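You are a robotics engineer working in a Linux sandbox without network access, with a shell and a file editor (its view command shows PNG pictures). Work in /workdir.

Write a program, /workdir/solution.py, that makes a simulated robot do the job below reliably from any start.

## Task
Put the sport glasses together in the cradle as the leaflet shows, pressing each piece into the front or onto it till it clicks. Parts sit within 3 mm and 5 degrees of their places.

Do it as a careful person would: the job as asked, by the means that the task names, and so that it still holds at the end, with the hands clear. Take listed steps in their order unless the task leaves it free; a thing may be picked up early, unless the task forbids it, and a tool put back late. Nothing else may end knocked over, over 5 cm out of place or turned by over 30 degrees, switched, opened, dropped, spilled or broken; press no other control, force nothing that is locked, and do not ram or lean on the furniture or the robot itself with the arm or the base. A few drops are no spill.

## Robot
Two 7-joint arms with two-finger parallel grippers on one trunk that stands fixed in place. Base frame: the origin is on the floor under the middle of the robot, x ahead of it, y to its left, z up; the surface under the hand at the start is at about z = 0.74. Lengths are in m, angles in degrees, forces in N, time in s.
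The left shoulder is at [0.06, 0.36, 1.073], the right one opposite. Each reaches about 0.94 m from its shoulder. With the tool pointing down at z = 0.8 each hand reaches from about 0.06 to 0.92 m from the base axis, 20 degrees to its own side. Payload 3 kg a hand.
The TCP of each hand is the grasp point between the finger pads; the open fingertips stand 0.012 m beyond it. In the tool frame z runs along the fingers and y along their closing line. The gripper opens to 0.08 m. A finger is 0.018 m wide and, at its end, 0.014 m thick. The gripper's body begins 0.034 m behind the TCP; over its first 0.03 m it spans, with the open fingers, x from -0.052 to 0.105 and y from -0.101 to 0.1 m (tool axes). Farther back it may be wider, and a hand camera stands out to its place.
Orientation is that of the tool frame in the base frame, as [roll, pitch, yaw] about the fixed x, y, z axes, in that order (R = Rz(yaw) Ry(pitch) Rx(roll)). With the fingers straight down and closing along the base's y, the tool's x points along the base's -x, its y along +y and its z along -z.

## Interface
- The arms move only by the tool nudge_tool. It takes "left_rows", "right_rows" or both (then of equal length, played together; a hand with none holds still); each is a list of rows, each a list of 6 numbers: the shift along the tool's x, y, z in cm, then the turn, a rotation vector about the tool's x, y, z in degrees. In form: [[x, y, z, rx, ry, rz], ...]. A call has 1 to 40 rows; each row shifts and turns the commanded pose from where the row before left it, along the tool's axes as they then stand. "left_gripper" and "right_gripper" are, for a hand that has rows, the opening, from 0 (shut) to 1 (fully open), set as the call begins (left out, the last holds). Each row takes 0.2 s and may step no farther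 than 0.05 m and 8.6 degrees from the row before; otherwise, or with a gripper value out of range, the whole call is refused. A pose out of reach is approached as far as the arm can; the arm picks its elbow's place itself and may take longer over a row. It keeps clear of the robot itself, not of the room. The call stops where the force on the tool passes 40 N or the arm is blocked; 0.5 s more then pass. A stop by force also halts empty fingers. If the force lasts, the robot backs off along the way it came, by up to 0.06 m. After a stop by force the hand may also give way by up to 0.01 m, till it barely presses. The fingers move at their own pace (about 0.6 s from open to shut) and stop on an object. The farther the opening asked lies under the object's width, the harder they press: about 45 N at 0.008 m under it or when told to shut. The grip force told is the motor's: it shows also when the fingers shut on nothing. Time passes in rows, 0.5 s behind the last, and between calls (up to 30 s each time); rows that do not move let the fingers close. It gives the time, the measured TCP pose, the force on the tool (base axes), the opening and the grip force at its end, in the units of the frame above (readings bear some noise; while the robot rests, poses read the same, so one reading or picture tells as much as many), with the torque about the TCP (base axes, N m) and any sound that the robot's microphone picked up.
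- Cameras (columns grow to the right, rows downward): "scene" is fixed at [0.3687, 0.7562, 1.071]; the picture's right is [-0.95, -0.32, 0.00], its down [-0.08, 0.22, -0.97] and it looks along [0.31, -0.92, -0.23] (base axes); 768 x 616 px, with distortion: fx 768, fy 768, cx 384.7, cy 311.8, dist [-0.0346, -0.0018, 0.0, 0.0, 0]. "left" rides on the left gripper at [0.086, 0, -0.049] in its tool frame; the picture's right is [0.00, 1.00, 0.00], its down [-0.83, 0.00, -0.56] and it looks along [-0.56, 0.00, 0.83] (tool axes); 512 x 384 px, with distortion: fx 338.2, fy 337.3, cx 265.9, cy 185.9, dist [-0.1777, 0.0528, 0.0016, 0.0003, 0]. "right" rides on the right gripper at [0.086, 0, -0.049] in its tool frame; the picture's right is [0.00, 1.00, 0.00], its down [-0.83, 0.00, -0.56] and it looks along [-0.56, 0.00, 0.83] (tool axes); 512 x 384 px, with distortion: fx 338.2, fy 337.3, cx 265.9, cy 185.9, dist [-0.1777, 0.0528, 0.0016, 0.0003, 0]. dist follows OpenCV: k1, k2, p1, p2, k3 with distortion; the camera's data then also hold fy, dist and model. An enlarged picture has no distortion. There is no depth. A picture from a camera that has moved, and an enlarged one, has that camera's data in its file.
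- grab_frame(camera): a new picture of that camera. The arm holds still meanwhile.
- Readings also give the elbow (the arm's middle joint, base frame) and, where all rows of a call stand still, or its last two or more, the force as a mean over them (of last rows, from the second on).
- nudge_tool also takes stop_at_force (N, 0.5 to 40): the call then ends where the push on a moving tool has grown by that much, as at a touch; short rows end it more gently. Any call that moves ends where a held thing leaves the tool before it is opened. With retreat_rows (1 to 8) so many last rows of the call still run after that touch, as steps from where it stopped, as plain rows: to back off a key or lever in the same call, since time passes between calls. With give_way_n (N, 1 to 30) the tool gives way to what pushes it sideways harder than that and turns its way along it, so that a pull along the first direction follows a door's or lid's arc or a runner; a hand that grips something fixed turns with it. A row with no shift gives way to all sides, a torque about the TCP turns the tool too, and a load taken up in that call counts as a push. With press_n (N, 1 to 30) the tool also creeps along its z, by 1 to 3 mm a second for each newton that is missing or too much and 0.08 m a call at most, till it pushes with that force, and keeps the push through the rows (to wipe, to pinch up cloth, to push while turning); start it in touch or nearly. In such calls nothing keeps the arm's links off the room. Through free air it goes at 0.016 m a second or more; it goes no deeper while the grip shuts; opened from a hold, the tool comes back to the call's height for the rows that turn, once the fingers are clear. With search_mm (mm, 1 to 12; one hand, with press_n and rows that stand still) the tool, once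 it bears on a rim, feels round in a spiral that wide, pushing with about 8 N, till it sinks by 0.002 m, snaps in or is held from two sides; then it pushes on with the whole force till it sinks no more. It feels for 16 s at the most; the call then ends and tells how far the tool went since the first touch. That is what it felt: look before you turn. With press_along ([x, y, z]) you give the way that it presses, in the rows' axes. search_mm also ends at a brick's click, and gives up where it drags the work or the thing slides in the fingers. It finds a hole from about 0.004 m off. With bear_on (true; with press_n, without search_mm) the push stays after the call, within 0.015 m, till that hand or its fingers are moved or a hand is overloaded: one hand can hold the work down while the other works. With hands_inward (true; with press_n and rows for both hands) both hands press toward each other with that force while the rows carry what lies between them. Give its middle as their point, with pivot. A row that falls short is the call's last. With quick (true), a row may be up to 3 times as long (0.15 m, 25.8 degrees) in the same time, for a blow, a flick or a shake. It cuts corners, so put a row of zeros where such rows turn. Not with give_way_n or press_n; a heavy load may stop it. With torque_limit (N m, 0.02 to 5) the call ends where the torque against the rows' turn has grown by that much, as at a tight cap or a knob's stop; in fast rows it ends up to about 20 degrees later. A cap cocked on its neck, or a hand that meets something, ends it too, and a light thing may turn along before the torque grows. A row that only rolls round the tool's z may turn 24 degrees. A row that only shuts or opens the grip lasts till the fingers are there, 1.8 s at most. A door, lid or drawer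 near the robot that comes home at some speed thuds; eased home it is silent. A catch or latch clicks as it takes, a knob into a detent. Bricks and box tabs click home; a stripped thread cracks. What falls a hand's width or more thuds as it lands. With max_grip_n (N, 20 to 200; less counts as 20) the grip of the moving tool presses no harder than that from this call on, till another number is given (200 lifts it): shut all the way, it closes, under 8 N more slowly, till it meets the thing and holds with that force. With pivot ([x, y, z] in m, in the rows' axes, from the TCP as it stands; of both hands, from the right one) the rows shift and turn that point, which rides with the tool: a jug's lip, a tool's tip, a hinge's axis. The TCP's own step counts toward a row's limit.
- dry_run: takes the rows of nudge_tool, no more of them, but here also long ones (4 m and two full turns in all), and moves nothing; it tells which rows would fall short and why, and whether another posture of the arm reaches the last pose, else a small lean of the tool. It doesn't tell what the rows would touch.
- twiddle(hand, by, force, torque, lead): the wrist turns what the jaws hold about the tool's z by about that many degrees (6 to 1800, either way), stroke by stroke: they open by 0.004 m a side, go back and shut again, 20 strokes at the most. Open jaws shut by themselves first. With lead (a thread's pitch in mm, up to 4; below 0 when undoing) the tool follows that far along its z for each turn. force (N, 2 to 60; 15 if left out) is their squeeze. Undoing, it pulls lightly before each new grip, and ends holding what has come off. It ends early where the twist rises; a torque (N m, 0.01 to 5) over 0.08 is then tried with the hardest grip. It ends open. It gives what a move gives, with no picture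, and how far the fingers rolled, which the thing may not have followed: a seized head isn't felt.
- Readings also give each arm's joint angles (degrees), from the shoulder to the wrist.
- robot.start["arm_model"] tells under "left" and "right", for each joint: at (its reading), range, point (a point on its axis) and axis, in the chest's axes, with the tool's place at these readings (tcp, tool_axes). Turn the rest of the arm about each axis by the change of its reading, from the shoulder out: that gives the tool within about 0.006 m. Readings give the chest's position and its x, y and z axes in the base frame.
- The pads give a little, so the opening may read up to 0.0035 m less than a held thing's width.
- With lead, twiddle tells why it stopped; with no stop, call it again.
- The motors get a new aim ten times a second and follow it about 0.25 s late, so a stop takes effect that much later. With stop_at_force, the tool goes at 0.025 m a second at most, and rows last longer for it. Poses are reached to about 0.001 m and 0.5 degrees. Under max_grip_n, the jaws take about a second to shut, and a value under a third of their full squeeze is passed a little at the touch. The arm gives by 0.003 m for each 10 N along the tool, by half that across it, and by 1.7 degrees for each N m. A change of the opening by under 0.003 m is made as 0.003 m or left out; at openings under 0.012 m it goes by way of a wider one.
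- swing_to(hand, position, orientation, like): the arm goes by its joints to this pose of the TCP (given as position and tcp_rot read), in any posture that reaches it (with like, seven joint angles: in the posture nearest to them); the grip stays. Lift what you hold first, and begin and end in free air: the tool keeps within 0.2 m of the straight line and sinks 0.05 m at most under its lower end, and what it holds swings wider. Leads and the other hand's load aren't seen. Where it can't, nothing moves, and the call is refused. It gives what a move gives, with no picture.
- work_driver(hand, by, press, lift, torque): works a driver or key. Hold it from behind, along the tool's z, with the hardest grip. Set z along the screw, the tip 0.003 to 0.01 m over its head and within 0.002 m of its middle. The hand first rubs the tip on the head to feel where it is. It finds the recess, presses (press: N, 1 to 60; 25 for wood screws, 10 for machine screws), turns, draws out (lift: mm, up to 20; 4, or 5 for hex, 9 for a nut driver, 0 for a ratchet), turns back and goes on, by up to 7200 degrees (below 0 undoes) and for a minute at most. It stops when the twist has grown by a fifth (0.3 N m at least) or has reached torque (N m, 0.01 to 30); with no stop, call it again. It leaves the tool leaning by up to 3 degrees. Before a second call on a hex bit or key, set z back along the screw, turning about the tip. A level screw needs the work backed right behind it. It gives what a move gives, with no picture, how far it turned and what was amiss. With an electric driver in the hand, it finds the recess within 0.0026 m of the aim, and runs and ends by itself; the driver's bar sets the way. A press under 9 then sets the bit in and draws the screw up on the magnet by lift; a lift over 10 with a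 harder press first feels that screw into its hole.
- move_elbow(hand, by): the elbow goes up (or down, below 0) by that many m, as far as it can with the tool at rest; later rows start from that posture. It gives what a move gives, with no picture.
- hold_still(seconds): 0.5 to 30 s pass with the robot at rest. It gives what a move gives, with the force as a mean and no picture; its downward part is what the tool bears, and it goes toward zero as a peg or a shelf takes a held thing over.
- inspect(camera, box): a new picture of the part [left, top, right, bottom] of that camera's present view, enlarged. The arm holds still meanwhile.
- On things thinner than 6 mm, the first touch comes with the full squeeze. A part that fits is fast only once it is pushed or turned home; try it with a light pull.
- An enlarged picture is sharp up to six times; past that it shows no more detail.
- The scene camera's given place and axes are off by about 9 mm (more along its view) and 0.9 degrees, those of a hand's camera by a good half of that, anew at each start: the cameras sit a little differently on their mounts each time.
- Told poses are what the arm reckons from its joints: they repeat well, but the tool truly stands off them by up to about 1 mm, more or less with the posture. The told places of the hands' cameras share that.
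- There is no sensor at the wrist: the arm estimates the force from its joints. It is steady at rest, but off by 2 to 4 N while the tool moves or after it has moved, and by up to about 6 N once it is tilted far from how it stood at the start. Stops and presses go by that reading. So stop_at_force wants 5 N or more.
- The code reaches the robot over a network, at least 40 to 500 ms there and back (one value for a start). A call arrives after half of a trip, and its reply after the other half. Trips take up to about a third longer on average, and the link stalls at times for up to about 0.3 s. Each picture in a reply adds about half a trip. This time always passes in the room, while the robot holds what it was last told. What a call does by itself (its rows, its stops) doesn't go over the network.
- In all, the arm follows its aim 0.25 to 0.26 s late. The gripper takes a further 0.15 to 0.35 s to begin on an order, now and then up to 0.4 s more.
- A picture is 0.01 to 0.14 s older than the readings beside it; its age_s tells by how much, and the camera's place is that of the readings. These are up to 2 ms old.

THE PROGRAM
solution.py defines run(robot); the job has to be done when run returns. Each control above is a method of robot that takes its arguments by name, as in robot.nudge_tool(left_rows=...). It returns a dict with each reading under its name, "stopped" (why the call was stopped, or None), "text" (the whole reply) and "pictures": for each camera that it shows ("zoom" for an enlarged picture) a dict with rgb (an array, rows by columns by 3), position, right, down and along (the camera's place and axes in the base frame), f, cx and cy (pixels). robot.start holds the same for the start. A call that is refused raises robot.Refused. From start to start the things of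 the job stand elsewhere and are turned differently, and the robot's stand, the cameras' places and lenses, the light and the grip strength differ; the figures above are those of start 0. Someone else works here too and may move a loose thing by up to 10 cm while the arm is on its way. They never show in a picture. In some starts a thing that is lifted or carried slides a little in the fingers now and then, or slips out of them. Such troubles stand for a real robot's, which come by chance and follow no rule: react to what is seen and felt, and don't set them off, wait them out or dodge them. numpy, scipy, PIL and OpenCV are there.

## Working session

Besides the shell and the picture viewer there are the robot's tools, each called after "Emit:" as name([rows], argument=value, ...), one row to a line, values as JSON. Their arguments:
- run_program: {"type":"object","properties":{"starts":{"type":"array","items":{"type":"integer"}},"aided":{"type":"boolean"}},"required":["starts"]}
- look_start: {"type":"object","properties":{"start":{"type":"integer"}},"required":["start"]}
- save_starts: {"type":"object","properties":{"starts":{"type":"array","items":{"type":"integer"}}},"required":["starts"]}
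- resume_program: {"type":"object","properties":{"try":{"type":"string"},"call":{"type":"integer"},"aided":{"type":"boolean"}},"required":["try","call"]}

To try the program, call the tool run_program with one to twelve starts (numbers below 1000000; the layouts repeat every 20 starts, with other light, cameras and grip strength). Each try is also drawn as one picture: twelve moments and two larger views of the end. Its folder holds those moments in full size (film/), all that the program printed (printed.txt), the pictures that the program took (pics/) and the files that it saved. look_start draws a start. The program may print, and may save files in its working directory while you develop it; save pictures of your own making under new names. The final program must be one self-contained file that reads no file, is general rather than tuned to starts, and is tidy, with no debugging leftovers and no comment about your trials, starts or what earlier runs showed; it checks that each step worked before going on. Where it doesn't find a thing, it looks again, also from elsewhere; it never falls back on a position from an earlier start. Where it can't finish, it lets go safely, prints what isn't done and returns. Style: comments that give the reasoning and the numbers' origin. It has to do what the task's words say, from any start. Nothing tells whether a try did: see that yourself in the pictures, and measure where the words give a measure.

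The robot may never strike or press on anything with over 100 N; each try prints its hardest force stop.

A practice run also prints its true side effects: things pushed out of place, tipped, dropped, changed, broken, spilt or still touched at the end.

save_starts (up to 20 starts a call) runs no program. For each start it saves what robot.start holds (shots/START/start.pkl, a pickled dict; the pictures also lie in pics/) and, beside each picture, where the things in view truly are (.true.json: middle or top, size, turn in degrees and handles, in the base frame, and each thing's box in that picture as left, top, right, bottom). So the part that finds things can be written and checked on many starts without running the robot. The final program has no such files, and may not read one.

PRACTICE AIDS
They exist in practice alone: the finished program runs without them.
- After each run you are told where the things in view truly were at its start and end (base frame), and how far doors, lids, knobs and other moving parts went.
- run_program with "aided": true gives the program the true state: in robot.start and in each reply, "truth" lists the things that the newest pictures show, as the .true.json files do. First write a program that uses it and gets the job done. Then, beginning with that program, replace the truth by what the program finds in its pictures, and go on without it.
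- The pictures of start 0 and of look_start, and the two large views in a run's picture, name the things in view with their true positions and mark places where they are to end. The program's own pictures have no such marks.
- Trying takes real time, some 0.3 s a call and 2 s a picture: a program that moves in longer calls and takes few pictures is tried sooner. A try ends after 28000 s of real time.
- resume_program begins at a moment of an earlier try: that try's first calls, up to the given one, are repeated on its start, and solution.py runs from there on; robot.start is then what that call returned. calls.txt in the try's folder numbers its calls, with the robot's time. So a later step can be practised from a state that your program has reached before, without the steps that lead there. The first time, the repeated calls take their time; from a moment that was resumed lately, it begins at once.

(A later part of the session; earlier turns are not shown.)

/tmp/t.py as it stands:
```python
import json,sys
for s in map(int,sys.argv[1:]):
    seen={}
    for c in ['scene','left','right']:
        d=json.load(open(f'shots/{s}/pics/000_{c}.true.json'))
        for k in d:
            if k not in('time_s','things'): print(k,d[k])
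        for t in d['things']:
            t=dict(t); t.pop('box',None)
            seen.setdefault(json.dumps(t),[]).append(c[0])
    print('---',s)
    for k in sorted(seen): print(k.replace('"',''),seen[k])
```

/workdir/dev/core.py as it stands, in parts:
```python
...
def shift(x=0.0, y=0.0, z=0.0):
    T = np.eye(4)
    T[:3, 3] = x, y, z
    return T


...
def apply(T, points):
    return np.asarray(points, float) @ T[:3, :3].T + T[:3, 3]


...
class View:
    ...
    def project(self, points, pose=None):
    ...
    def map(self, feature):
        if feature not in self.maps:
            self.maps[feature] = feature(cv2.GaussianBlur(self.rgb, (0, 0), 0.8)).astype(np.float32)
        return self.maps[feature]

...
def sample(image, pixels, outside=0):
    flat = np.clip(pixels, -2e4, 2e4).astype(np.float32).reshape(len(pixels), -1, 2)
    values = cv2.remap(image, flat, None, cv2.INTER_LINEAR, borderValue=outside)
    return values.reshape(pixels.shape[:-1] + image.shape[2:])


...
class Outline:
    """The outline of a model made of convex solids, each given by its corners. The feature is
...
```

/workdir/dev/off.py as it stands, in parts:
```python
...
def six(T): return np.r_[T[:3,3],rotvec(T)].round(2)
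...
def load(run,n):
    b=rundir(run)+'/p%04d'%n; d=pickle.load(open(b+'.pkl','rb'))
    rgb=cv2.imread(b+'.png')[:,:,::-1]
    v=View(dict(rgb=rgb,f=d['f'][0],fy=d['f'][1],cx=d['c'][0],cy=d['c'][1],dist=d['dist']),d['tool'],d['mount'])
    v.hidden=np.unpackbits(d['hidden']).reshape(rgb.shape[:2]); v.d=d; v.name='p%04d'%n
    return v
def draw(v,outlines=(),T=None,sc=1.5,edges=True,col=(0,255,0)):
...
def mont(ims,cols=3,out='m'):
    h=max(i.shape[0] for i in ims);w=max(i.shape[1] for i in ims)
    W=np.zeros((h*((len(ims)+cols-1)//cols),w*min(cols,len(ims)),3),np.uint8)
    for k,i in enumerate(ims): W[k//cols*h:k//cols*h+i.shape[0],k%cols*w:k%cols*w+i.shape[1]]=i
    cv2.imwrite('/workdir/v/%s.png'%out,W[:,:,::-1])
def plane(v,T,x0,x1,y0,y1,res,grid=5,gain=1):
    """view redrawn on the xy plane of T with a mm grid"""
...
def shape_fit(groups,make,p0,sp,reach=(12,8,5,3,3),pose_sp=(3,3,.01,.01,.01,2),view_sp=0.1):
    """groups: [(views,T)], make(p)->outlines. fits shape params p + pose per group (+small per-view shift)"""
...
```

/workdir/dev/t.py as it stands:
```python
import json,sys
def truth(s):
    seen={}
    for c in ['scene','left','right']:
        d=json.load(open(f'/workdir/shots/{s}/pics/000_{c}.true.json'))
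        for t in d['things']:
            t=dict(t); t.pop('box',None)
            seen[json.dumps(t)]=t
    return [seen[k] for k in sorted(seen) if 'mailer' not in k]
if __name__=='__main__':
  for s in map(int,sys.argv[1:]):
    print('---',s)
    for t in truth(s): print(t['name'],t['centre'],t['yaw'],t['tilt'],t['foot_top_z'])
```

```bash
cd /workdir/dev; cat arm.py kit.py dbg.py build.sh off.py e5.py
```

```text
# ---------------------------------------------------------------- the arms

class Trouble(Exception):
    """A step did not work."""


TIP = 12.2          # the fingertips beyond the TCP
FINGER = 9.0        # half a finger's width
UPRIGHT = pose_of((0, 0, 0), np.array([[0, -1, 0], [-1, 0, 0], [0, 0, -1.0]]))


def attitude(yaw=0.0, tilt=0.0, lean=0.0):
    """The tool's axes. With all zero the fingers point down and close along x, and the camera is
    on the robot's side. Tilt turns about the closing line, raising the camera."""
    return turn(z=yaw) @ UPRIGHT @ turn(x=lean) @ turn(y=tilt)


def angles_of(T):
    """Yaw, tilt and lean of a tool pose."""
    spin, lean, tilt = Rotation.from_matrix((UPRIGHT.T @ T)[:3, :3]).as_euler("ZXY", degrees=True)
    return np.array([-spin, tilt, lean])


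class Arm:
    """One arm with its camera. Its poses are in the kit's frame, as this arm has measured it."""

    def __init__(self, robot, side, readings):
        self.robot, self.side, self.readings = robot, side, readings
        self.sign = 1 if side == "left" else -1
        # Until the board is found: the stated table height, straight ahead of the robot.
        self.kit = shift(600, 0, 749) @ turn(z=-90)
        self.aim = self.pose()
        self.rests = 1
        self.opening = self.width()
        told = robot.start["pictures"][side]
        axes = Rotation.from_matrix(np.column_stack([told["right"], told["down"], told["along"]])).as_matrix()
        self.mount = inv(self.kit @ self.aim) @ pose_of(np.asarray(told["position"]) * 1000, axes)
        self.lens = dict(told)
        chest = np.array(readings["chest position"])
        self.base = 1000 * (chest + robot.start["arm_model"][side]["point"][0])

    # -- readings

    def pose(self):
        axes = Rotation.from_euler("xyz", self.readings[self.side + "_tcp_rot"], degrees=True).as_matrix()
        return inv(self.kit) @ pose_of(np.array(self.readings[self.side + "_position"]) * 1000, axes)

    def width(self):
        return self.readings[self.side + "_width"] * 1000

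    def force(self):
        return self.kit[:3, :3].T @ self.readings[self.side + "_wrist_force"]

    def rebase(self, kit):
        """Take `kit`, given in the present frame, as the new frame."""
        self.kit = self.kit @ kit
        self.aim = inv(kit) @ self.aim

    # -- reach

    def shoulder(self):
        return apply(inv(self.kit), self.base)

    def facing(self, point):
        """The yaw at which the camera is on the shoulder's side of a point."""
        return heading(np.asarray(point)[:2] - self.shoulder()[:2]) - 90

    def twist(self, T):
        """About how far the last joint is from the middle of its range (-209 to 119 degrees)."""
        return (angles_of(T)[0] - self.facing(T[:3, 3]) + 45 * self.sign + 180) % 360 - 180

    def line(self, A, B, step=45.0, angle=8.0):
        """Poses from A to B, turning the way round that the last joint allows."""
        ends = [np.r_[T[:3, 3], self.twist(T) + self.facing(T[:3, 3]) - 45 * self.sign, angles_of(T)[1:]]
                for T in (A, B)]
        change = ends[1] - ends[0]
        turned = np.linalg.norm(change[3:]) + 0.3 * min(abs(change[3]), abs(change[4]))
        count = int(max(np.linalg.norm(change[:3]) / step, turned / angle)) + 1
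        return [pose_of(q[:3], attitude(*q[3:])) for q in np.linspace(*ends, count + 1)[1:]]

    @staticmethod
    def rows(start, poses):
        steps = [inv(A) @ B for A, B in zip([start] + poses, poses)]
        return [[float(v) for v in np.r_[D[:3, 3] / 10, rotvec(D)]] for D in steps]

    # -- moves

    def play(self, poses, opening=None, **options):
        """Go through the poses, and keep track of the pose that the robot then aims at."""
        if opening is not None:
            self.opening = opening
            options[self.side + "_gripper"] = float(opening / 80)
        for first in range(0, len(poses), 40):
            batch = poses[first:first + 40]
            reply = self.robot.nudge_tool(**{self.side + "_rows": self.rows(self.aim, batch)}, **options)
            self.readings.update(reply)
            if reply["stopped"] or "press_n" in options:
                self.aim, self.rests = self.pose(), 0
                break
            self.aim = batch[-1]
        return reply

    def move(self, *goals, opening=None, step=45.0):
        """Go through free air by straight lines."""
        poses = [T for A, B in zip((self.aim,) + goals, goals) for T in self.line(A, B, step)]
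        reply = self.play(poses, opening)
        if reply["stopped"]:
            raise Trouble("the %s arm was stopped: %s" % (self.side, reply["stopped"]))
        # The aim itself can't be read: it is the mean of where the tool comes to rest about it.
        self.rests += 1
        miss = inv(self.aim) @ self.pose()
        self.aim = self.aim @ small(np.r_[miss[:3, 3], rotvec(miss)] / min(self.rests, 5))

    def jaws(self, opening, **options):
        return self.play([self.aim] * 2, opening, **options)

    # -- pictures

    def viewpoint(self, point, distance, yaw=0.0, tilt=0.0):
        """The tool's pose that has a point in the middle of the picture."""
        axes = attitude(yaw, tilt)
        return pose_of(np.asarray(point) - apply(axes @ self.mount, (0, 0, distance)), axes)

    def picture(self, points=None, margin=4.0):
        """A whole picture, or one enlarged round the points."""
        tool = self.pose()
        if points is None:
            picture = self.robot.grab_frame(camera=self.side)["pictures"][self.side]
        else:
            whole = View(self.lens, tool, self.mount)
            size = np.array(whole.rgb.shape[1::-1])
            pixels = whole.project(points)
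            low, high = pixels.min(0), pixels.max(0)
            span = high - low + 2 * margin * whole.scale(np.mean(points, axis=0))
            half = size * np.clip(np.max(span / size), 1 / 6, 0.98) / 2     # sharp up to six times
            middle = np.clip((low + high) / 2, half, size - half)
            box = [int(round(v)) for v in np.r_[middle - half, middle + half]]
            picture = self.robot.inspect(camera=self.side, box=box)["pictures"]["zoom"]
        view = View(picture, tool, self.mount)
        for side in (1, -1):
            inner = self.width() / 2
            view.hide(apply(tool, block(-FINGER, FINGER, inner, inner + 15, -7, TIP) * (1, side, 1)))
            view.hide(apply(tool, block(-11, 11, inner + 8, inner + 28, -36, -5) * (1, side, 1)))
        return view


# ---------------------------------------------------------------- finding the kit

BOARD = (-265, 265, -195, 145)
CRADLE = [Outline([rectangle(-94.7, 94.7, -44.7, 44.7, 11)], coolness, 0.03, weight=0.1),
          Outline([rectangle(-85, 85, -35, 39, 13)], brightness, 0.05)]


def from_above(view, x, y, z):
    """The view redrawn on the level z over the grid x by y, and where it shows anything."""
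    grid = np.stack([*np.meshgrid(x, y), np.full((len(y), len(x)), float(z))], -1)
    pixels = view.project(grid)
    return sample(view.rgb, pixels), view.shows(pixels)


def find_board(view):
    """Match a colour sketch of the board (wood on blue, with the grey cradle) to a view."""
    cell = 3.0
    grid = np.arange(-600, 600, cell)
    rgb, shown = from_above(view, grid, grid, 6)
    seen = np.clip(coolness(rgb), -0.15, 0.05)
    seen = np.where(shown, seen - seen[shown].mean(), 0).astype(np.float32)
    near = np.arange(-360, 360.1, cell)
    best = (-np.inf, None)
    for yaw in np.arange(-30, 30.1, 1.5):
        x, y = np.moveaxis(np.stack(np.meshgrid(near, near), -1) @ turn(z=yaw)[:2, :2], -1, 0)

        def inside(x0, x1, y0, y1, rim=0):
            return (x > x0 - rim) & (x < x1 + rim) & (y > y0 - rim) & (y < y1 + rim)

        cradle = (-95, 95, -45, 45)
        sketch = (1.0 * inside(*BOARD, 20) - 2.0 * inside(*BOARD) + 1.0 * inside(*BOARD, -20)
                  + 6.0 * inside(*cradle) - 3.0 * inside(*cradle, 25))
        _, score, _, at = cv2.minMaxLoc(cv2.matchTemplate(seen, sketch.astype(np.float32), cv2.TM_CCORR))
        if score > best[0]:
            best = score, shift(grid[at[0]] + 360, grid[at[1]] + 360) @ turn(z=yaw)
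    return best[1]


def locate_kit(arm):
    """Find the board from high up, trying several places."""
    for x, y in ((-80, -170), (-200, -120), (60, -120), (-80, -260), (-80, -30)):
        arm.move(pose_of((x, y, 320), attitude()), opening=80)
        view = arm.picture()
        kit, share, _ = fit([view], CRADLE[:1], find_board(view), (10, 10, 0.01, 0.01, 0.01, 3), 12)
        if share > 0.6:
            return kit
    raise Trouble("the cradle was not found")


def calibrate(arm):
    """Look at the cradle from several sides. Only the true mount of the camera makes the views agree."""
    ahead = arm.facing((0, 0))
    corners = block(-95, 95, -45, 45, 0, 13)
    views = []
    for yaw, tilt, distance in ((0, -20, 230), (45, -8, 230), (10, 12, 220), (-45, -8, 230), (-90, 0, 230),
                                (-65, -20, 260), (25, -20, 260)):
        arm.move(arm.viewpoint((0, 0, 13), distance, ahead + arm.sign * yaw, tilt), opening=80)
        views.append(arm.picture(corners, 12))
        if len(views) >= 5:
            kit, share, mount = fit(views, CRADLE[:1], np.eye(4), (15, 15, 8, 0.1, 0.1, 2), 16,
                                    arm.mount, (8, 8, 8, 1, 1, 1))
            if share > 0.6:
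                kit, _, arm.mount = fit(views, CRADLE, kit, (3, 3, 3, 0.1, 0.1, 1), 2, mount, (3, 3, 3, 1, 1, 1))
                arm.rebase(kit)
                return
    raise Trouble("the %s camera could not be calibrated" % arm.side)


# ======================= development only
import pickle, sys, time, base64, zlib
_LOG=open('log.txt','w'); _N=[0]; _CALL=[0]; _T0=time.time(); _TRUTH=[None]
np.set_printoptions(precision=2,suppress=True,linewidth=200)
def log(*a):
    print(*a,file=_LOG,flush=True)
def six(T): return np.r_[T[:3,3],rotvec(T)].round(2)
def tool6(T): return np.r_[T[:3,3],angles_of(T)].round(2)
class Spy:
    def __init__(s,r): s._r=r; s.start=r.start; s.Refused=r.Refused; _TRUTH[0]=r.start.get('truth')
    def __getattr__(s,n):
        f=getattr(s._r,n)
        def g(**k):
            _CALL[0]+=1
            r=f(**k)
            if r.get('truth'): _TRUTH[0]=r['truth']
            return r
        return g
_pic=Arm.picture
def _picture(self,*a,**k):
    v=_pic(self,*a,**k); n='p%04d'%_CALL[0]; v.name=n
    cv2.imwrite(n+'.png',v.rgb[:,:,::-1].astype(np.uint8))
    pickle.dump(dict(tool=v.tool,mount=self.mount,kit=self.kit,f=v.focus,c=v.centre,dist=v.dist,hidden=np.packbits(v.hidden),side=self.side,width=self.width(),truth=_TRUTH[0]),open(n+'.pkl','wb'))
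    log('   pic',n,self.side,sys._getframe(1).f_code.co_name)
    return v
Arm.picture=_picture
_play=Arm.play
def _play2(self,poses,opening=None,**k):
    r=_play(self,poses,opening,**k)
    extra={a:b for a,b in r.items() if not a.startswith(('left','right','chest')) and a not in('text','pictures','truth','time_s') and b is not None}
    log('   #%d t=%.0f'%(_CALL[0],r['time_s']),self.side[0],sys._getframe(1).f_code.co_name,len(poses),'to',tool6(poses[-1]),'err',(self.pose()[:3,3]-poses[-1][:3,3]).round(1),'F',self.force().round(1),'w %.1f'%self.width(),r[self.side+'_finger_force'],k or '',str(extra)[:260] if extra else '')
    return r
Arm.play=_play2
_fit=fit
def fit(views,outlines,T,*a,**k):
    r=_fit(views,outlines,T,*a,**k)
    if not globals().get('_QUIET'): log('   fit',sys._getframe(1).f_code.co_name,[getattr(v,'name','') for v in views],six(T),'->',six(r[0]),'share %.2f'%r[1])
    return r
#!/bin/bash
# build.sh extra... : modules + dbg + extras -> solution.py
cd /workdir; (for m in $(cat dev/mods) dbg "$@"; do cat dev/$m.py; done) > solution.py; python3 -m py_compile solution.py
import sys,glob,pickle,os
def _load(mods):
    for m in mods:
        f='/workdir/dev/%s.py'%m
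        if os.path.exists(f): exec(compile(open(f).read(),f,'exec'),globals())
_load(open('/workdir/dev/mods').read().split())
np.set_printoptions(precision=2,suppress=True,linewidth=200)
def six(T): return np.r_[T[:3,3],rotvec(T)].round(2)
def tool6(T): return np.r_[T[:3,3],angles_of(T)].round(2)
def rundir(r): return glob.glob('/workdir/runs/%03d_*'%r)[0] if isinstance(r,int) else r
def load(run,n):
    b=rundir(run)+'/p%04d'%n; d=pickle.load(open(b+'.pkl','rb'))
    rgb=cv2.imread(b+'.png')[:,:,::-1]
    v=View(dict(rgb=rgb,f=d['f'][0],fy=d['f'][1],cx=d['c'][0],cy=d['c'][1],dist=d['dist']),d['tool'],d['mount'])
    v.hidden=np.unpackbits(d['hidden']).reshape(rgb.shape[:2]); v.d=d; v.name='p%04d'%n
    return v
def draw(v,outlines=(),T=None,sc=1.5,edges=True,col=(0,255,0)):
    im=v.rgb.copy(); im[v.hidden>0]=im[v.hidden>0]*0.7+[40,0,40]
    im=cv2.resize(im.astype(np.uint8),None,fx=sc,fy=sc,interpolation=cv2.INTER_CUBIC)
    for o in outlines:
        p,n,f,ok=o.edges(v,T,3); q=v.project(apply(T,p))
        for a,b,k in zip(q,f,ok):
            good=k and np.linalg.norm(a-b)<1.5
            cv2.circle(im,tuple(int(round(x)) for x in (a+.5)*sc-.5),1,col if good else (255,0,255),-1)
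    im=np.ascontiguousarray(im[::-1,::-1]); cv2.putText(im,v.name,(4,16),0,0.5,(255,255,0),1)
    return im
def mont(ims,cols=3,out='m'):
    h=max(i.shape[0] for i in ims);w=max(i.shape[1] for i in ims)
    W=np.zeros((h*((len(ims)+cols-1)//cols),w*min(cols,len(ims)),3),np.uint8)
    for k,i in enumerate(ims): W[k//cols*h:k//cols*h+i.shape[0],k%cols*w:k%cols*w+i.shape[1]]=i
    cv2.imwrite('/workdir/v/%s.png'%out,W[:,:,::-1])
def plane(v,T,x0,x1,y0,y1,res,grid=5,gain=1):
    """view redrawn on the xy plane of T with a mm grid"""
    x=np.arange(x0,x1,1/res);y=np.arange(y1,y0,-1/res)
    P=apply(T,np.stack([*np.meshgrid(x,y),np.zeros((len(y),len(x)))],-1))
    im=np.clip(sample(v.rgb,v.project(P))*gain,0,255).astype(np.uint8).copy()
    for g in np.arange(np.ceil(x0/grid)*grid,x1,grid):
        c=int(round((g-x0)*res)); im[::4,min(c,len(x)-1)]=(0,255,255); cv2.putText(im,'%g'%g,(c+1,10),0,0.35,(255,255,255),1)
    for g in np.arange(np.floor(y1/grid)*grid,y0,-grid):
        c=int(round((y1-g)*res)); im[min(c,len(y)-1),::4]=(0,255,255); cv2.putText(im,'%g'%g,(1,c-1),0,0.35,(255,255,255),1)
    return im
def shape_fit(groups,make,p0,sp,reach=(12,8,5,3,3),pose_sp=(3,3,.01,.01,.01,2),view_sp=0.1):
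    """groups: [(views,T)], make(p)->outlines. fits shape params p + pose per group (+small per-view shift)"""
    p0=np.array(p0,float); sp=np.ones(len(p0))*sp; n=len(p0); nv=sum(len(g[0]) for g in groups)
    S=np.r_[sp,np.concatenate([g[2] if len(g)>2 else pose_sp for g in groups]),np.ones(3*nv)*view_sp]; x=np.zeros(len(S))
    def un(x):
        y=x*S; out=[];k=n+6*len(groups)
        for i,g in enumerate(groups):
            for v in g[0]: out.append((v,shift(*y[k:k+3])@g[1]@small(y[n+6*i:n+6*i+6]))); k+=3
        return p0+y[:n],out
    def sd(poly,q):
        a=poly;b=np.roll(poly,-1,0);d=b-a;L=np.linalg.norm(d,axis=1);m=L>1e-4;a,d,L=a[m],d[m],L[m]
        nn=np.c_[d[:,1],-d[:,0]]/L[:,None]; nn*=np.sign(((a-poly.mean(0))*nn).sum(1))[:,None]
        return ((q[:,None]-a)*nn).sum(-1).max(1)
    for r in reach:
        p,VT=un(x); O=make(p); obs=[]
        for v,T in VT:
            obs.append([(lambda e:e[2][e[3]])(o.edges(v,T,r)) for o in O])
        def res(x):
            p,VT=un(x); O=make(p); R=[]
            for (v,T),ob in zip(VT,obs):
                for o,q in zip(O,ob):
                    if len(q): R.append(np.min([sd(v.project(apply(T,silhouette(v,T,s))),q) for s in o.solids],0))
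            R=np.concatenate(R); w=r/5
            return np.r_[np.sign(R)*np.sqrt(np.log1p((R/w)**2))*0.3,x]
        s=least_squares(res,x,diff_step=None,max_nfev=8,jac='2-point'); x=s.x
    p,VT=un(x); y=x*S
    return p,[g[1]@small(y[n+6*i:n+6*i+6]) for i,g in enumerate(groups)],VT
def run(robot):
    robot=Spy(robot); rd=dict(robot.start)
    L,R=Arm(robot,'left',rd),Arm(robot,'right',rd)
    R.move(pose_of((420,-200,300),attitude()))
    k=locate_kit(L); L.rebase(k); calibrate(L); R.rebase(inv(R.kit)@L.kit)
    log('kit',six(L.kit),'mount',six(L.mount))
    def shot(a,c,size,d,yaw,tilt,more=()):
        a.move(a.viewpoint(c,d,yaw,tilt))
        for cc,ss in ((c,size),)+tuple(more):
            a.picture(np.array(cc)+block(-1,1,-1,1,-1,1)*np.array(ss)/2)
    for p in ((-100,0,100),(0,500,100)):
        r=robot.dry_run(left_rows=L.rows(L.aim,[L.aim,pose_of(p,attitude()),pose_of(p,attitude(100)),pose_of(p,attitude(170))])); log({k:v for k,v in r.items() if k!='truth'})
    F=np.array([-172.5,99.5,17])
    for du in (-45,0,45): shot(L,F+(du,0,0),(62,56,8),150,0,30)
    shot(L,F,(62,56,8),170,0,-25,[(F+(-50,0,0),(55,56,8)),(F+(50,0,0),(55,56,8))])
    L.move(pose_of((-200,0,130),attitude()))
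    shot(L,F+(-45,0,0),(62,56,8),190,-90,-15,[(F+(40,0,0),(62,56,8))])
    for u in (-227.5,-142.7): shot(L,(u,-16.4,15),(52,41,2),150,0,15)
    for g in (80,40,12):
        L.move(pose_of((-100,-100,90),attitude()),opening=g)
        L.picture(apply(L.aim,block(-9,9,g/2-8,g/2+14,-6,12)));L.picture(apply(L.aim,block(-9,9,-g/2+8,-g/2-14,-6,12)))
    L.move(L.viewpoint((0,200,0),420,0,0),opening=80); L.picture()
    L.move(L.viewpoint((-200,250,100),320,-30,-20)); L.picture()
    L.move(pose_of((-380,-200,300),attitude()))
    calibrate(R); log('kit',six(R.kit),'mount',six(R.mount))
    shot(R,(228,14,23),(16,30,44),200,0,-20,[((142,14,23),(16,30,44)),((222,95,70),(20,28,135)),((147,95,70),(20,28,135))])
    shot(R,(228,14,23),(16,30,44),200,90,-30)
    R.move(pose_of((330,0,200),attitude(90,-30)))
    shot(R,(222,95,80),(20,28,110),220,90,-45,[((222,95,120),(10,20,30)),((222,95,20),(20,30,40))])
    R.move(pose_of((300,-50,220),attitude(0,-30)))
    shot(R,(222,95,80),(20,28,110),220,0,-45,[((218,90,120),(10,20,30)),((222,95,20),(20,30,40))])
    R.move(R.viewpoint((180,0,0),300,0,25)); R.picture(block(110,260,-90,120,0,10))
    log(pickle.dumps((L.kit,L.mount,R.kit,R.mount)).hex()[:10])
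```

```bash
cd /workdir/dev; python3 t.py 19; ls ../runs; ls ../runs/008*; python3 - <<'E'
from off import *
mont([draw(load(8,n),sc=1.25) for n in (17,19,21,23,24,25,28,29,76)],3)
E
```

```text
--- 19
brow pad [0.434, -0.337, 0.744] 3.0 90 [0.74, 0.748]
brow pad [0.75, -0.038, 0.745] -104.0 0 [0.74, 0.751]
ear grip [0.385, -0.199, 0.749] -180.0 72 [0.74, 0.758]
ear grip [0.463, -0.066, 0.753] 62.0 90 [0.749, 0.757]
frame front [0.691, 0.132, 0.767] -90.0 0 [0.761, 0.774]
glazing cradle [0.592, -0.041, 0.759] -90.0 0 [0.749, 0.769]
left mirror lens [0.576, 0.102, 0.764] -90.0 0 [0.763, 0.765]
left sport temple [0.686, -0.263, 0.816] -90.0 3 [0.751, 0.881]
nose pad [0.373, 0.07, 0.744] -40.0 90 [0.74, 0.747]
nose pad [0.516, 0.15, 0.753] 32.0 90 [0.749, 0.756]
nose rest [0.621, 0.334, 0.776] -90.0 0 [0.751, 0.8]
nose rest [0.681, 0.334, 0.776] -90.0 0 [0.751, 0.8]
right mirror lens [0.575, 0.187, 0.764] -90.0 0 [0.763, 0.765]
right sport temple [0.686, -0.188, 0.816] -90.0 3 [0.751, 0.881]
side shield [0.606, -0.183, 0.772] -90.0 0 [0.751, 0.792]
side shield [0.606, -0.269, 0.772] -90.0 0 [0.751, 0.792]
002_start1
003_start4
004_start4
005_start6
007_start6
008_start19
calls.txt
film
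film.png
log.txt
p0003.pkl
p0003.png
p0005.pkl
p0005.png
p0007.pkl
p0007.png
p0009.pkl
p0009.png
p0011.pkl
p0011.png
p0013.pkl
p0013.png
p0017.pkl
p0017.png
p0019.pkl
p0019.png
p0021.pkl
p0021.png
p0023.pkl
p0023.png
p0024.pkl
p0024.png
p0025.pkl
p0025.png
p0028.pkl
p0028.png
p0029.pkl
p0029.png
p0031.pkl
p0031.png
p0033.pkl
p0033.png
p0035.pkl
p0035.png
p0036.pkl
p0036.png
p0038.pkl
p0038.png
p0039.pkl
p0039.png
p0041.pkl
p0041.png
p0042.pkl
p0042.png
p0044.pkl
p0044.png
p0046.pkl
p0046.png
p0049.pkl
p0049.png
p0051.pkl
p0051.png
p0053.pkl
p0053.png
p0055.pkl
p0055.png
p0057.pkl
p0057.png
p0059.pkl
p0059.png
p0060.pkl
p0060.png
p0061.pkl
p0061.png
p0062.pkl
p0062.png
p0064.pkl
p0064.png
p0067.pkl
p0067.png
p0068.pkl
p0068.png
p0069.pkl
p0069.png
p0072.pkl
p0072.png
p0073.pkl
p0073.png
p0074.pkl
p0074.png
p0076.pkl
p0076.png
pics
printed.txt
solution.py
```

View /workdir/v/m.png

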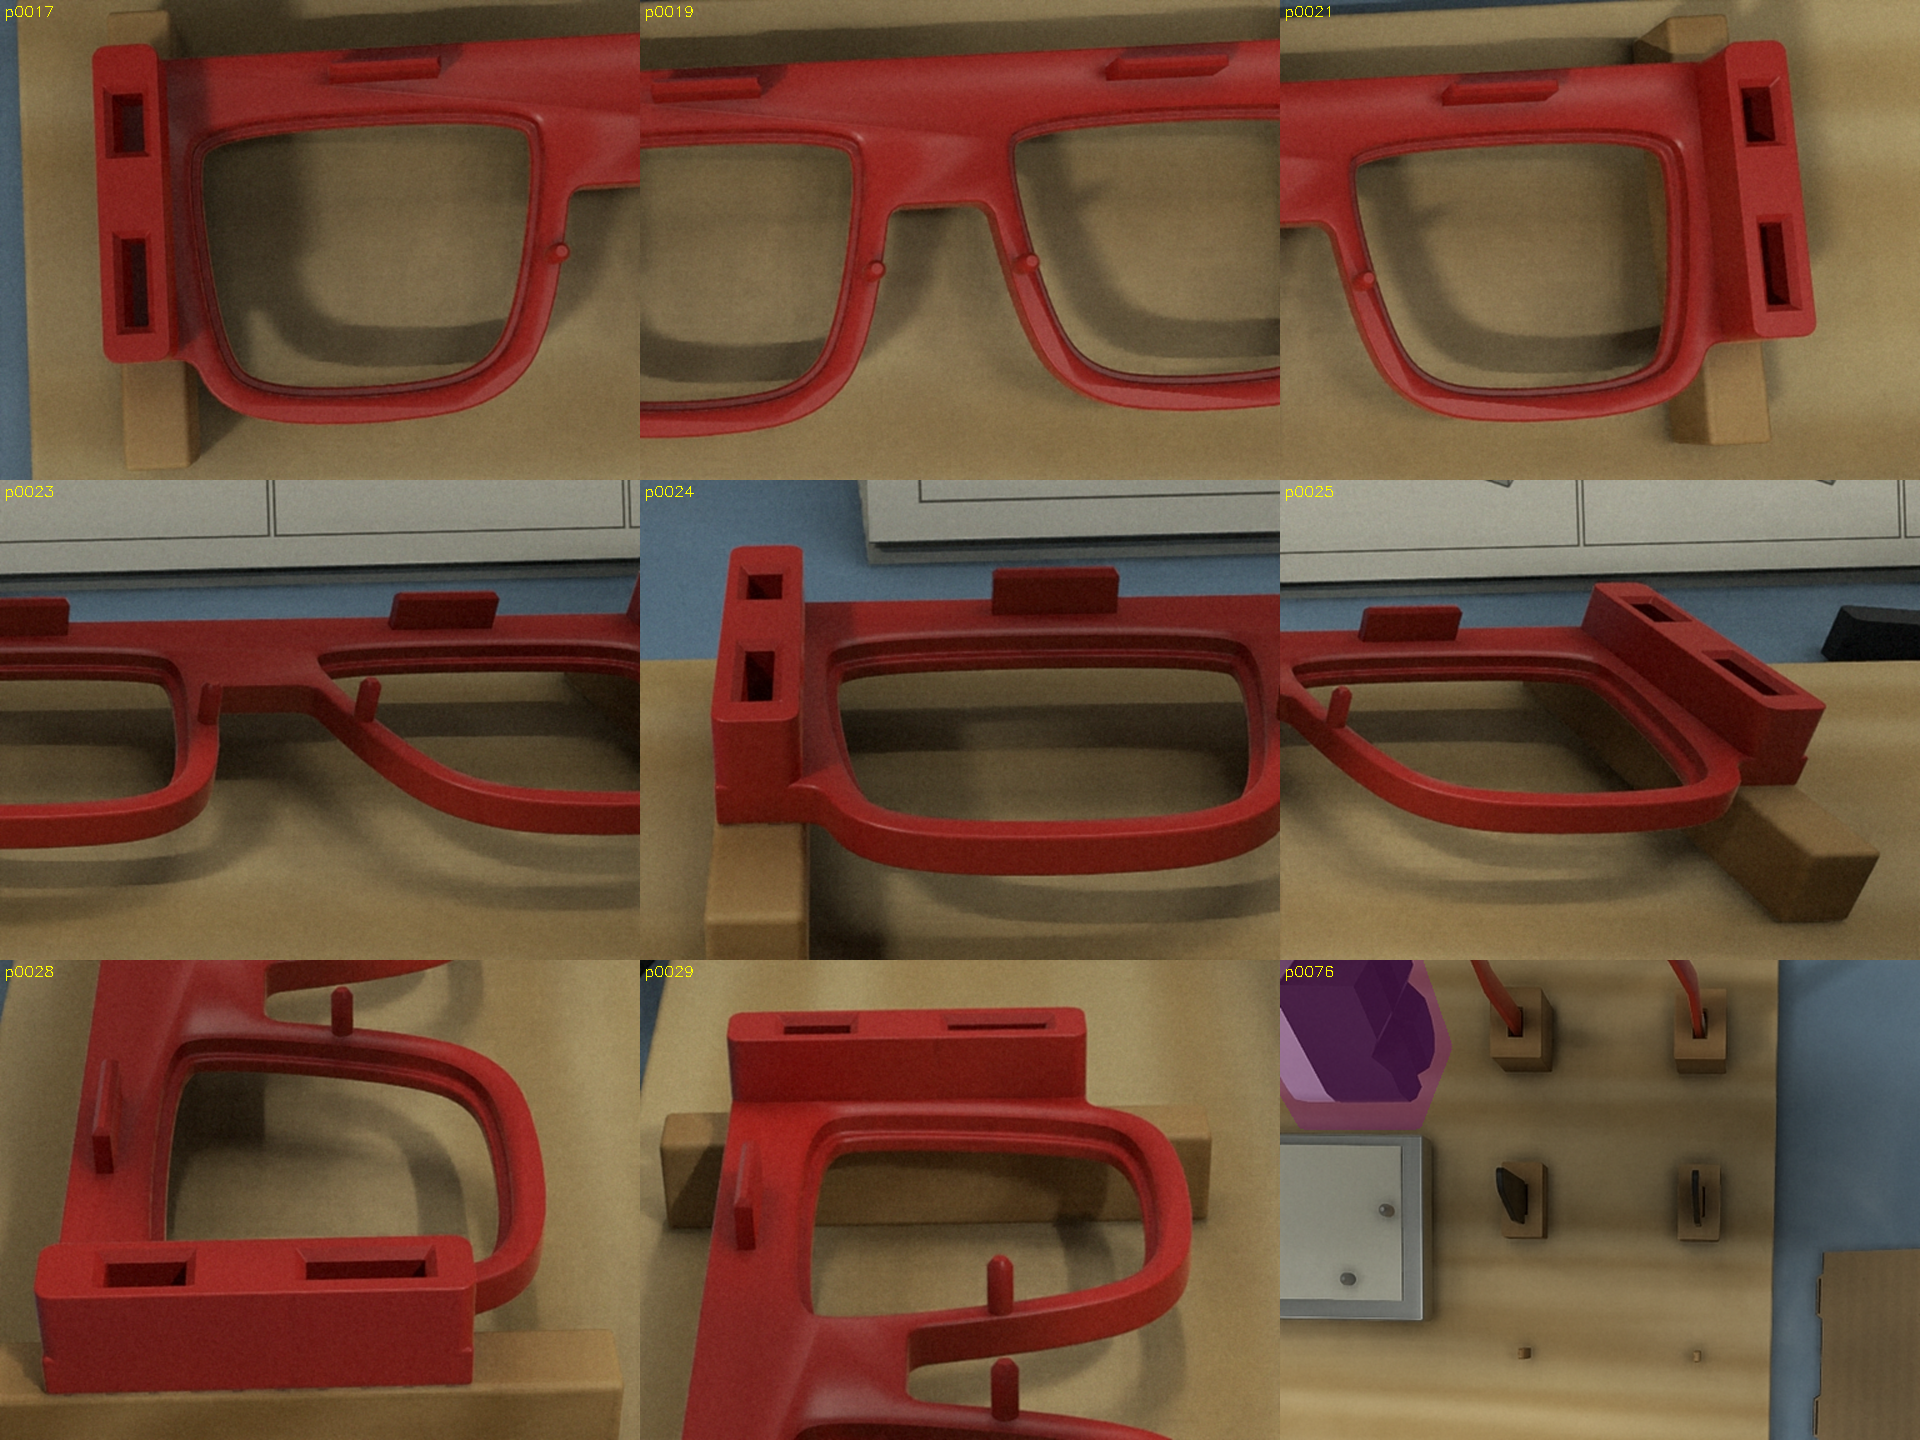

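```bash
cd /workdir/dev; cat g1.py; cat > g2.py <<'E'
from off import *
from scipy.interpolate import CubicSpline
def loop(r,grow=0):
    a=np.linspace(0,2*np.pi,len(r)+1); t=np.linspace(0,2*np.pi,72,endpoint=False)
    s=CubicSpline(a,np.c_[np.cos(a),np.round(np.sin(a),9)]*np.r_[r,r[0]][:,None],bc_type='periodic')
    d=s(t,1); n=np.c_[d[:,1],-d[:,0]]/np.linalg.norm(d,axis=1)[:,None]
    return s(t)+grow*n
def prism(xy,z0,z1): return np.vstack([np.c_[xy,np.full(len(xy),float(z))] for z in (z0,z1)])
if __name__=='__main__':
    a=np.arange(24)*np.pi/12
    r0=(np.abs(np.cos(a)/25.5)**4+np.abs(np.sin(a)/20.2)**4)**-.25
    for n,u,m in ((33,-142.7,1),(31,-227.5,-1)):
        v=load(8,n)
        make=lambda p:[Outline([prism(loop(p)*(m,1),0,2)],coolness,0.03)]
        p,T,VT=shape_fit([([v],shift(u,-16.35,14),(.01,.01,.01,.01,.01,.01))],make,r0,2,reach=(25,16,8,5,3,3),view_sp=.001)
        L=loop(p); print(p.round(1).tolist(),L.min(0),L.max(0),six(T[0]))
        globals()['im%d'%n]=draw(v,make(p),T[0])
    mont([im31,im33],2)
E
python3 g2.py; python3 - <<'E'
import pickle,json
d=pickle.load(open('/workdir/runs/008_start19/p0033.pkl','rb'))
for t in d['truth']: print(t)
print(d['kit'])
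E
```

```text
from off import *
def lens_loop(p,grow=0,n=48):
    a,b,nt,nb,ki,ko=p[:6]
    t=np.linspace(0,2*np.pi,2000,endpoint=False); c,s=np.cos(t),np.sin(t); e=np.where(s>0,nt,nb)
    r=(np.abs(c)**e+np.abs(s)**e)**(-1/e); x=r*c;y=r*s
    x=x*(1-np.where(x<0,ki,ko)*(1-y)/2-np.where(x<0,p[6],p[7])*((1-y)/2)**2)
    return np.c_[a*x,b*y][::2000//100]
def make(p,m=1):
    l=lens_loop(p)*[m,1]
    return [Outline([np.vstack([np.c_[l,0*l[:,0]+z] for z in (0,2)])],coolness,0.05)]
for n,u,m in ((33,-142.7,1),(31,-227.5,-1)):
    v=load(8,n)
    p,T,VT=shape_fit([([v],shift(u,-16.4,14))],lambda p:make(p,m),[26.5,20.5,5,3.5,.15,.05,0,0],[1,1,2,1,.1,.1,.1,.1],(25,12,8,5,3,3),view_sp=.001)
    print(p.round(3).tolist(),six(T[0])); l=lens_loop(p); print(l.min(0),l.max(0))
    globals()['im%d'%n]=draw(v,make(p,m),T[0])
ims=[im33,im31]
S=shift(228,14,0)
side=turn(z=90)@turn(x=90); front=turn(x=90)
ims+=[plane(load(8,64),S@shift(1.5)@side,-20,20,0,48,12)]
T=shift(225,95,0)
ims2=[plane(load(8,67),T@side,-20,20,0,135,6),plane(load(8,72),T@front,-20,20,0,135,6),plane(load(8,68),T@shift(-7)@side,-20,10,95,135,20),plane(load(8,73),T@shift(0,-10)@front,-20,10,95,135,20)]
mont(ims); cv2.imwrite('/workdir/v/m2.png',np.hstack([i[:800] for i in ims2])[:,:,::-1])
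[24.9, 25.7, 29.4, 27.6, 22.8, 21.1, 20.2, 21.1, 22.6, 27.8, 30.1, 25.7, 24.0, 23.2, 23.6, 23.6, 22.1, 20.6, 20.1, 20.8, 22.7, 25.7, 26.0, 24.5] [-26.24 -20.17] [25.69 20.43] [-142.7   -16.35   14.      0.      0.     -0.  ]
[25.1, 26.1, 29.7, 28.1, 23.1, 21.5, 20.3, 21.6, 23.1, 28.3, 29.5, 25.6, 24.7, 24.9, 26.6, 23.8, 21.8, 20.2, 19.8, 20.4, 22.3, 25.2, 26.0, 24.8] [-25.66 -19.8 ] [25.99 20.86] [-227.5   -16.35   14.      0.      0.      0.  ]
{'name': 'frame front', 'centre': [0.691, 0.132, 0.767], 'size': [0.15, 0.055, 0.013], 'yaw': -90.0, 'tilt': 0, 'foot_top_z': [0.761, 0.774]}
{'name': 'left mirror lens', 'centre': [0.576, 0.102, 0.764], 'size': [0.052, 0.041, 0.002], 'yaw': -90.0, 'tilt': 0, 'foot_top_z': [0.763, 0.765]}
{'name': 'nose pad', 'centre': [0.516, 0.15, 0.753], 'size': [0.007, 0.015, 0.011], 'yaw': 32.0, 'tilt': 90, 'foot_top_z': [0.749, 0.756]}
{'name': 'brow pad', 'centre': [0.434, -0.337, 0.744], 'size': [0.044, 0.008, 0.011], 'yaw': 3.0, 'tilt': 90, 'foot_top_z': [0.74, 0.748]}
{'name': 'side shield', 'centre': [0.606, -0.269, 0.772], 'size': [0.003, 0.021, 0.041], 'yaw': -90.0, 'tilt': 0, 'foot_top_z': [0.751, 0.792]}
{'name': 'left sport temple', 'centre': [0.686, -0.263, 0.816], 'size': [0.012, 0.015, 0.13], 'yaw': -90.0, 'tilt': 3, 'foot_top_z': [0.751, 0.881]}
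{'name': 'ear grip', 'centre': [0.385, -0.199, 0.749], 'size': [0.008, 0.012, 0.03], 'yaw': -180.0, 'tilt': 72, 'foot_top_z': [0.74, 0.758]}
{'name': 'right mirror lens', 'centre': [0.575, 0.187, 0.764], 'size': [0.052, 0.041, 0.002], 'yaw': -90.0, 'tilt': 0, 'foot_top_z': [0.763, 0.765]}
{'name': 'nose pad', 'centre': [0.373, 0.07, 0.744], 'size': [0.007, 0.015, 0.011], 'yaw': -40.0, 'tilt': 90, 'foot_top_z': [0.74, 0.747]}
{'name': 'brow pad', 'centre': [0.75, -0.038, 0.745], 'size': [0.044, 0.008, 0.011], 'yaw': -104.0, 'tilt': 0, 'foot_top_z': [0.74, 0.751]}
{'name': 'side shield', 'centre': [0.606, -0.183, 0.772], 'size': [0.003, 0.021, 0.041], 'yaw': -90.0, 'tilt': 0, 'foot_top_z': [0.751, 0.792]}
{'name': 'right sport temple', 'centre': [0.686, -0.188, 0.816], 'size': [0.012, 0.015, 0.13], 'yaw': -90.0, 'tilt': 3, 'foot_top_z': [0.751, 0.881]}
{'name': 'ear grip', 'centre': [0.463, -0.066, 0.753], 'size': [0.008, 0.012, 0.03], 'yaw': 62.0, 'tilt': 90, 'foot_top_z': [0.749, 0.757]}
{'name': 'glazing cradle', 'centre': [0.592, -0.041, 0.759], 'size': [0.19, 0.09, 0.02], 'yaw': -90.0, 'tilt': 0, 'foot_top_z': [0.749, 0.769]}
{'name': 'glasses job board', 'centre': [0.567, -0.041, 0.754], 'size': [0.53, 0.34, 0.029], 'yaw': -90.0, 'tilt': 0, 'foot_top_z': [0.74, 0.769]}
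{'name': 'nose rest', 'centre': [0.621, 0.334, 0.776], 'size': [0.028, 0.02, 0.049], 'yaw': -90.0, 'tilt': 0, 'foot_top_z': [0.751, 0.8]}
[[ 3.79322244e-03  9.99992790e-01 -1.76725912e-04  5.92131255e+02]
 [-9.99992796e-01  3.79324640e-03  1.35410294e-04 -4.08321440e+01]
 [ 1.36079683e-04  1.76210997e-04  9.99999975e-01  7.49738054e+02]
 [ 0.00000000e+00  0.00000000e+00  0.00000000e+00  1.00000000e+00]]
```

View /workdir/v/m.png

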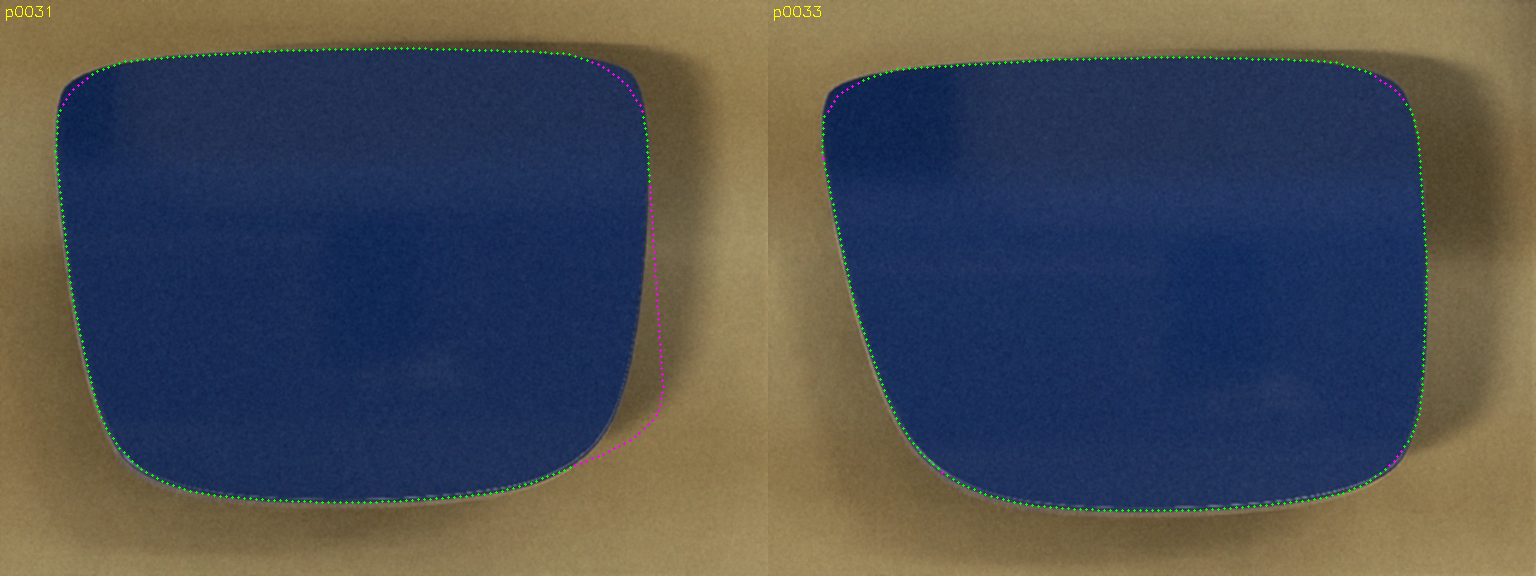

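```bash
cd /workdir/dev; cat > g3.py <<'E'
from off import *
def contour(v,T,feat,thr,x0,x1,y0,y1,res=20):
    x=np.arange(x0,x1,1/res);y=np.arange(y0,y1,1/res)
    P=apply(T,np.stack([*np.meshgrid(x,y),np.zeros((len(y),len(x)))],-1))
    return sample(v.map(feat),v.project(P)),x,y
A=[]
for n,u,m in ((33,-142.7,1),(31,-227.5,-1)):
    v=load(8,n)
    f,x,y=contour(v,shift(u,-16.35,15.3),coolness,0,-30,30,-25,25)
    print(np.percentile(f,[10,80]))
    M=(cv2.GaussianBlur(f,(0,0),3)>np.mean(np.percentile(f,[10,80]))).astype(np.uint8)
    c=max(cv2.findContours(M,cv2.RETR_EXTERNAL,cv2.CHAIN_APPROX_NONE)[0],key=len)
    p=np.c_[x[c[:,0,0]]*m,y[c[:,0,1]]]; print(p.min(0),p.max(0)); p-=(p.min(0)+p.max(0))/2
    q=cv2.approxPolyDP(p.astype(np.float32),0.13,True)[:,0]; print(len(q),q.round(1).astype(float).round(1).tolist())
F=shift(-172.5,99.5,12)
ims=[plane(load(8,17),F@shift(z=4.2),-78,-3,-30,30,12),plane(load(8,21),F@shift(z=4.2),3,78,-30,30,12),plane(load(8,24),F@shift(z=4.2),-78,-3,-30,30,12),plane(load(8,29),F@shift(z=4.2),3,78,-30,30,12)]
mont(ims,2)
E
python3 g3.py
```

```text
[-0.17  0.36]
[-26.15 -20.4 ] [25.75 20.75]
35 [[21.1, -16.4], [19.3, -17.9], [18.1, -18.5], [15.4, -19.3], [10.3, -20.2], [4.5, -20.5], [-2.0, -20.5], [-8.8, -20.0], [-12.8, -19.1], [-15.8, -17.7], [-17.9, -15.9], [-19.6, -13.7], [-21.4, -9.4], [-23.0, -4.4], [-24.8, 4.0], [-25.7, 10.0], [-25.9, 15.4], [-25.6, 16.8], [-25.2, 17.7], [-24.4, 18.4], [-23.0, 19.0], [-17.8, 19.9], [-14.0, 20.2], [-1.8, 20.6], [10.2, 20.4], [17.0, 20.0], [21.8, 19.1], [24.3, 17.9], [25.0, 17.3], [25.4, 16.5], [25.8, 13.9], [26.0, 9.7], [25.6, 4.0], [24.0, -8.4], [22.5, -13.8]]
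[-0.18  0.35]
[-26. -20.] [25.9  21.15]
37 [[21.4, -16.1], [22.6, -13.7], [24.0, -8.9], [24.7, -4.6], [25.6, 3.0], [26.0, 9.1], [25.8, 13.9], [25.4, 16.6], [25.0, 17.2], [24.3, 17.9], [22.8, 18.7], [20.6, 19.3], [15.1, 20.1], [5.8, 20.5], [-4.0, 20.6], [-12.4, 20.3], [-18.2, 19.9], [-22.8, 19.0], [-24.4, 18.4], [-25.3, 17.7], [-25.8, 16.6], [-26.0, 15.0], [-25.7, 9.7], [-24.8, 4.1], [-23.4, -2.7], [-22.0, -8.0], [-20.3, -12.3], [-18.7, -14.9], [-16.8, -16.9], [-15.4, -17.8], [-13.2, -18.8], [-10.0, -19.7], [-3.1, -20.5], [4.6, -20.6], [11.4, -20.2], [16.2, -19.3], [19.4, -18.1]]
```

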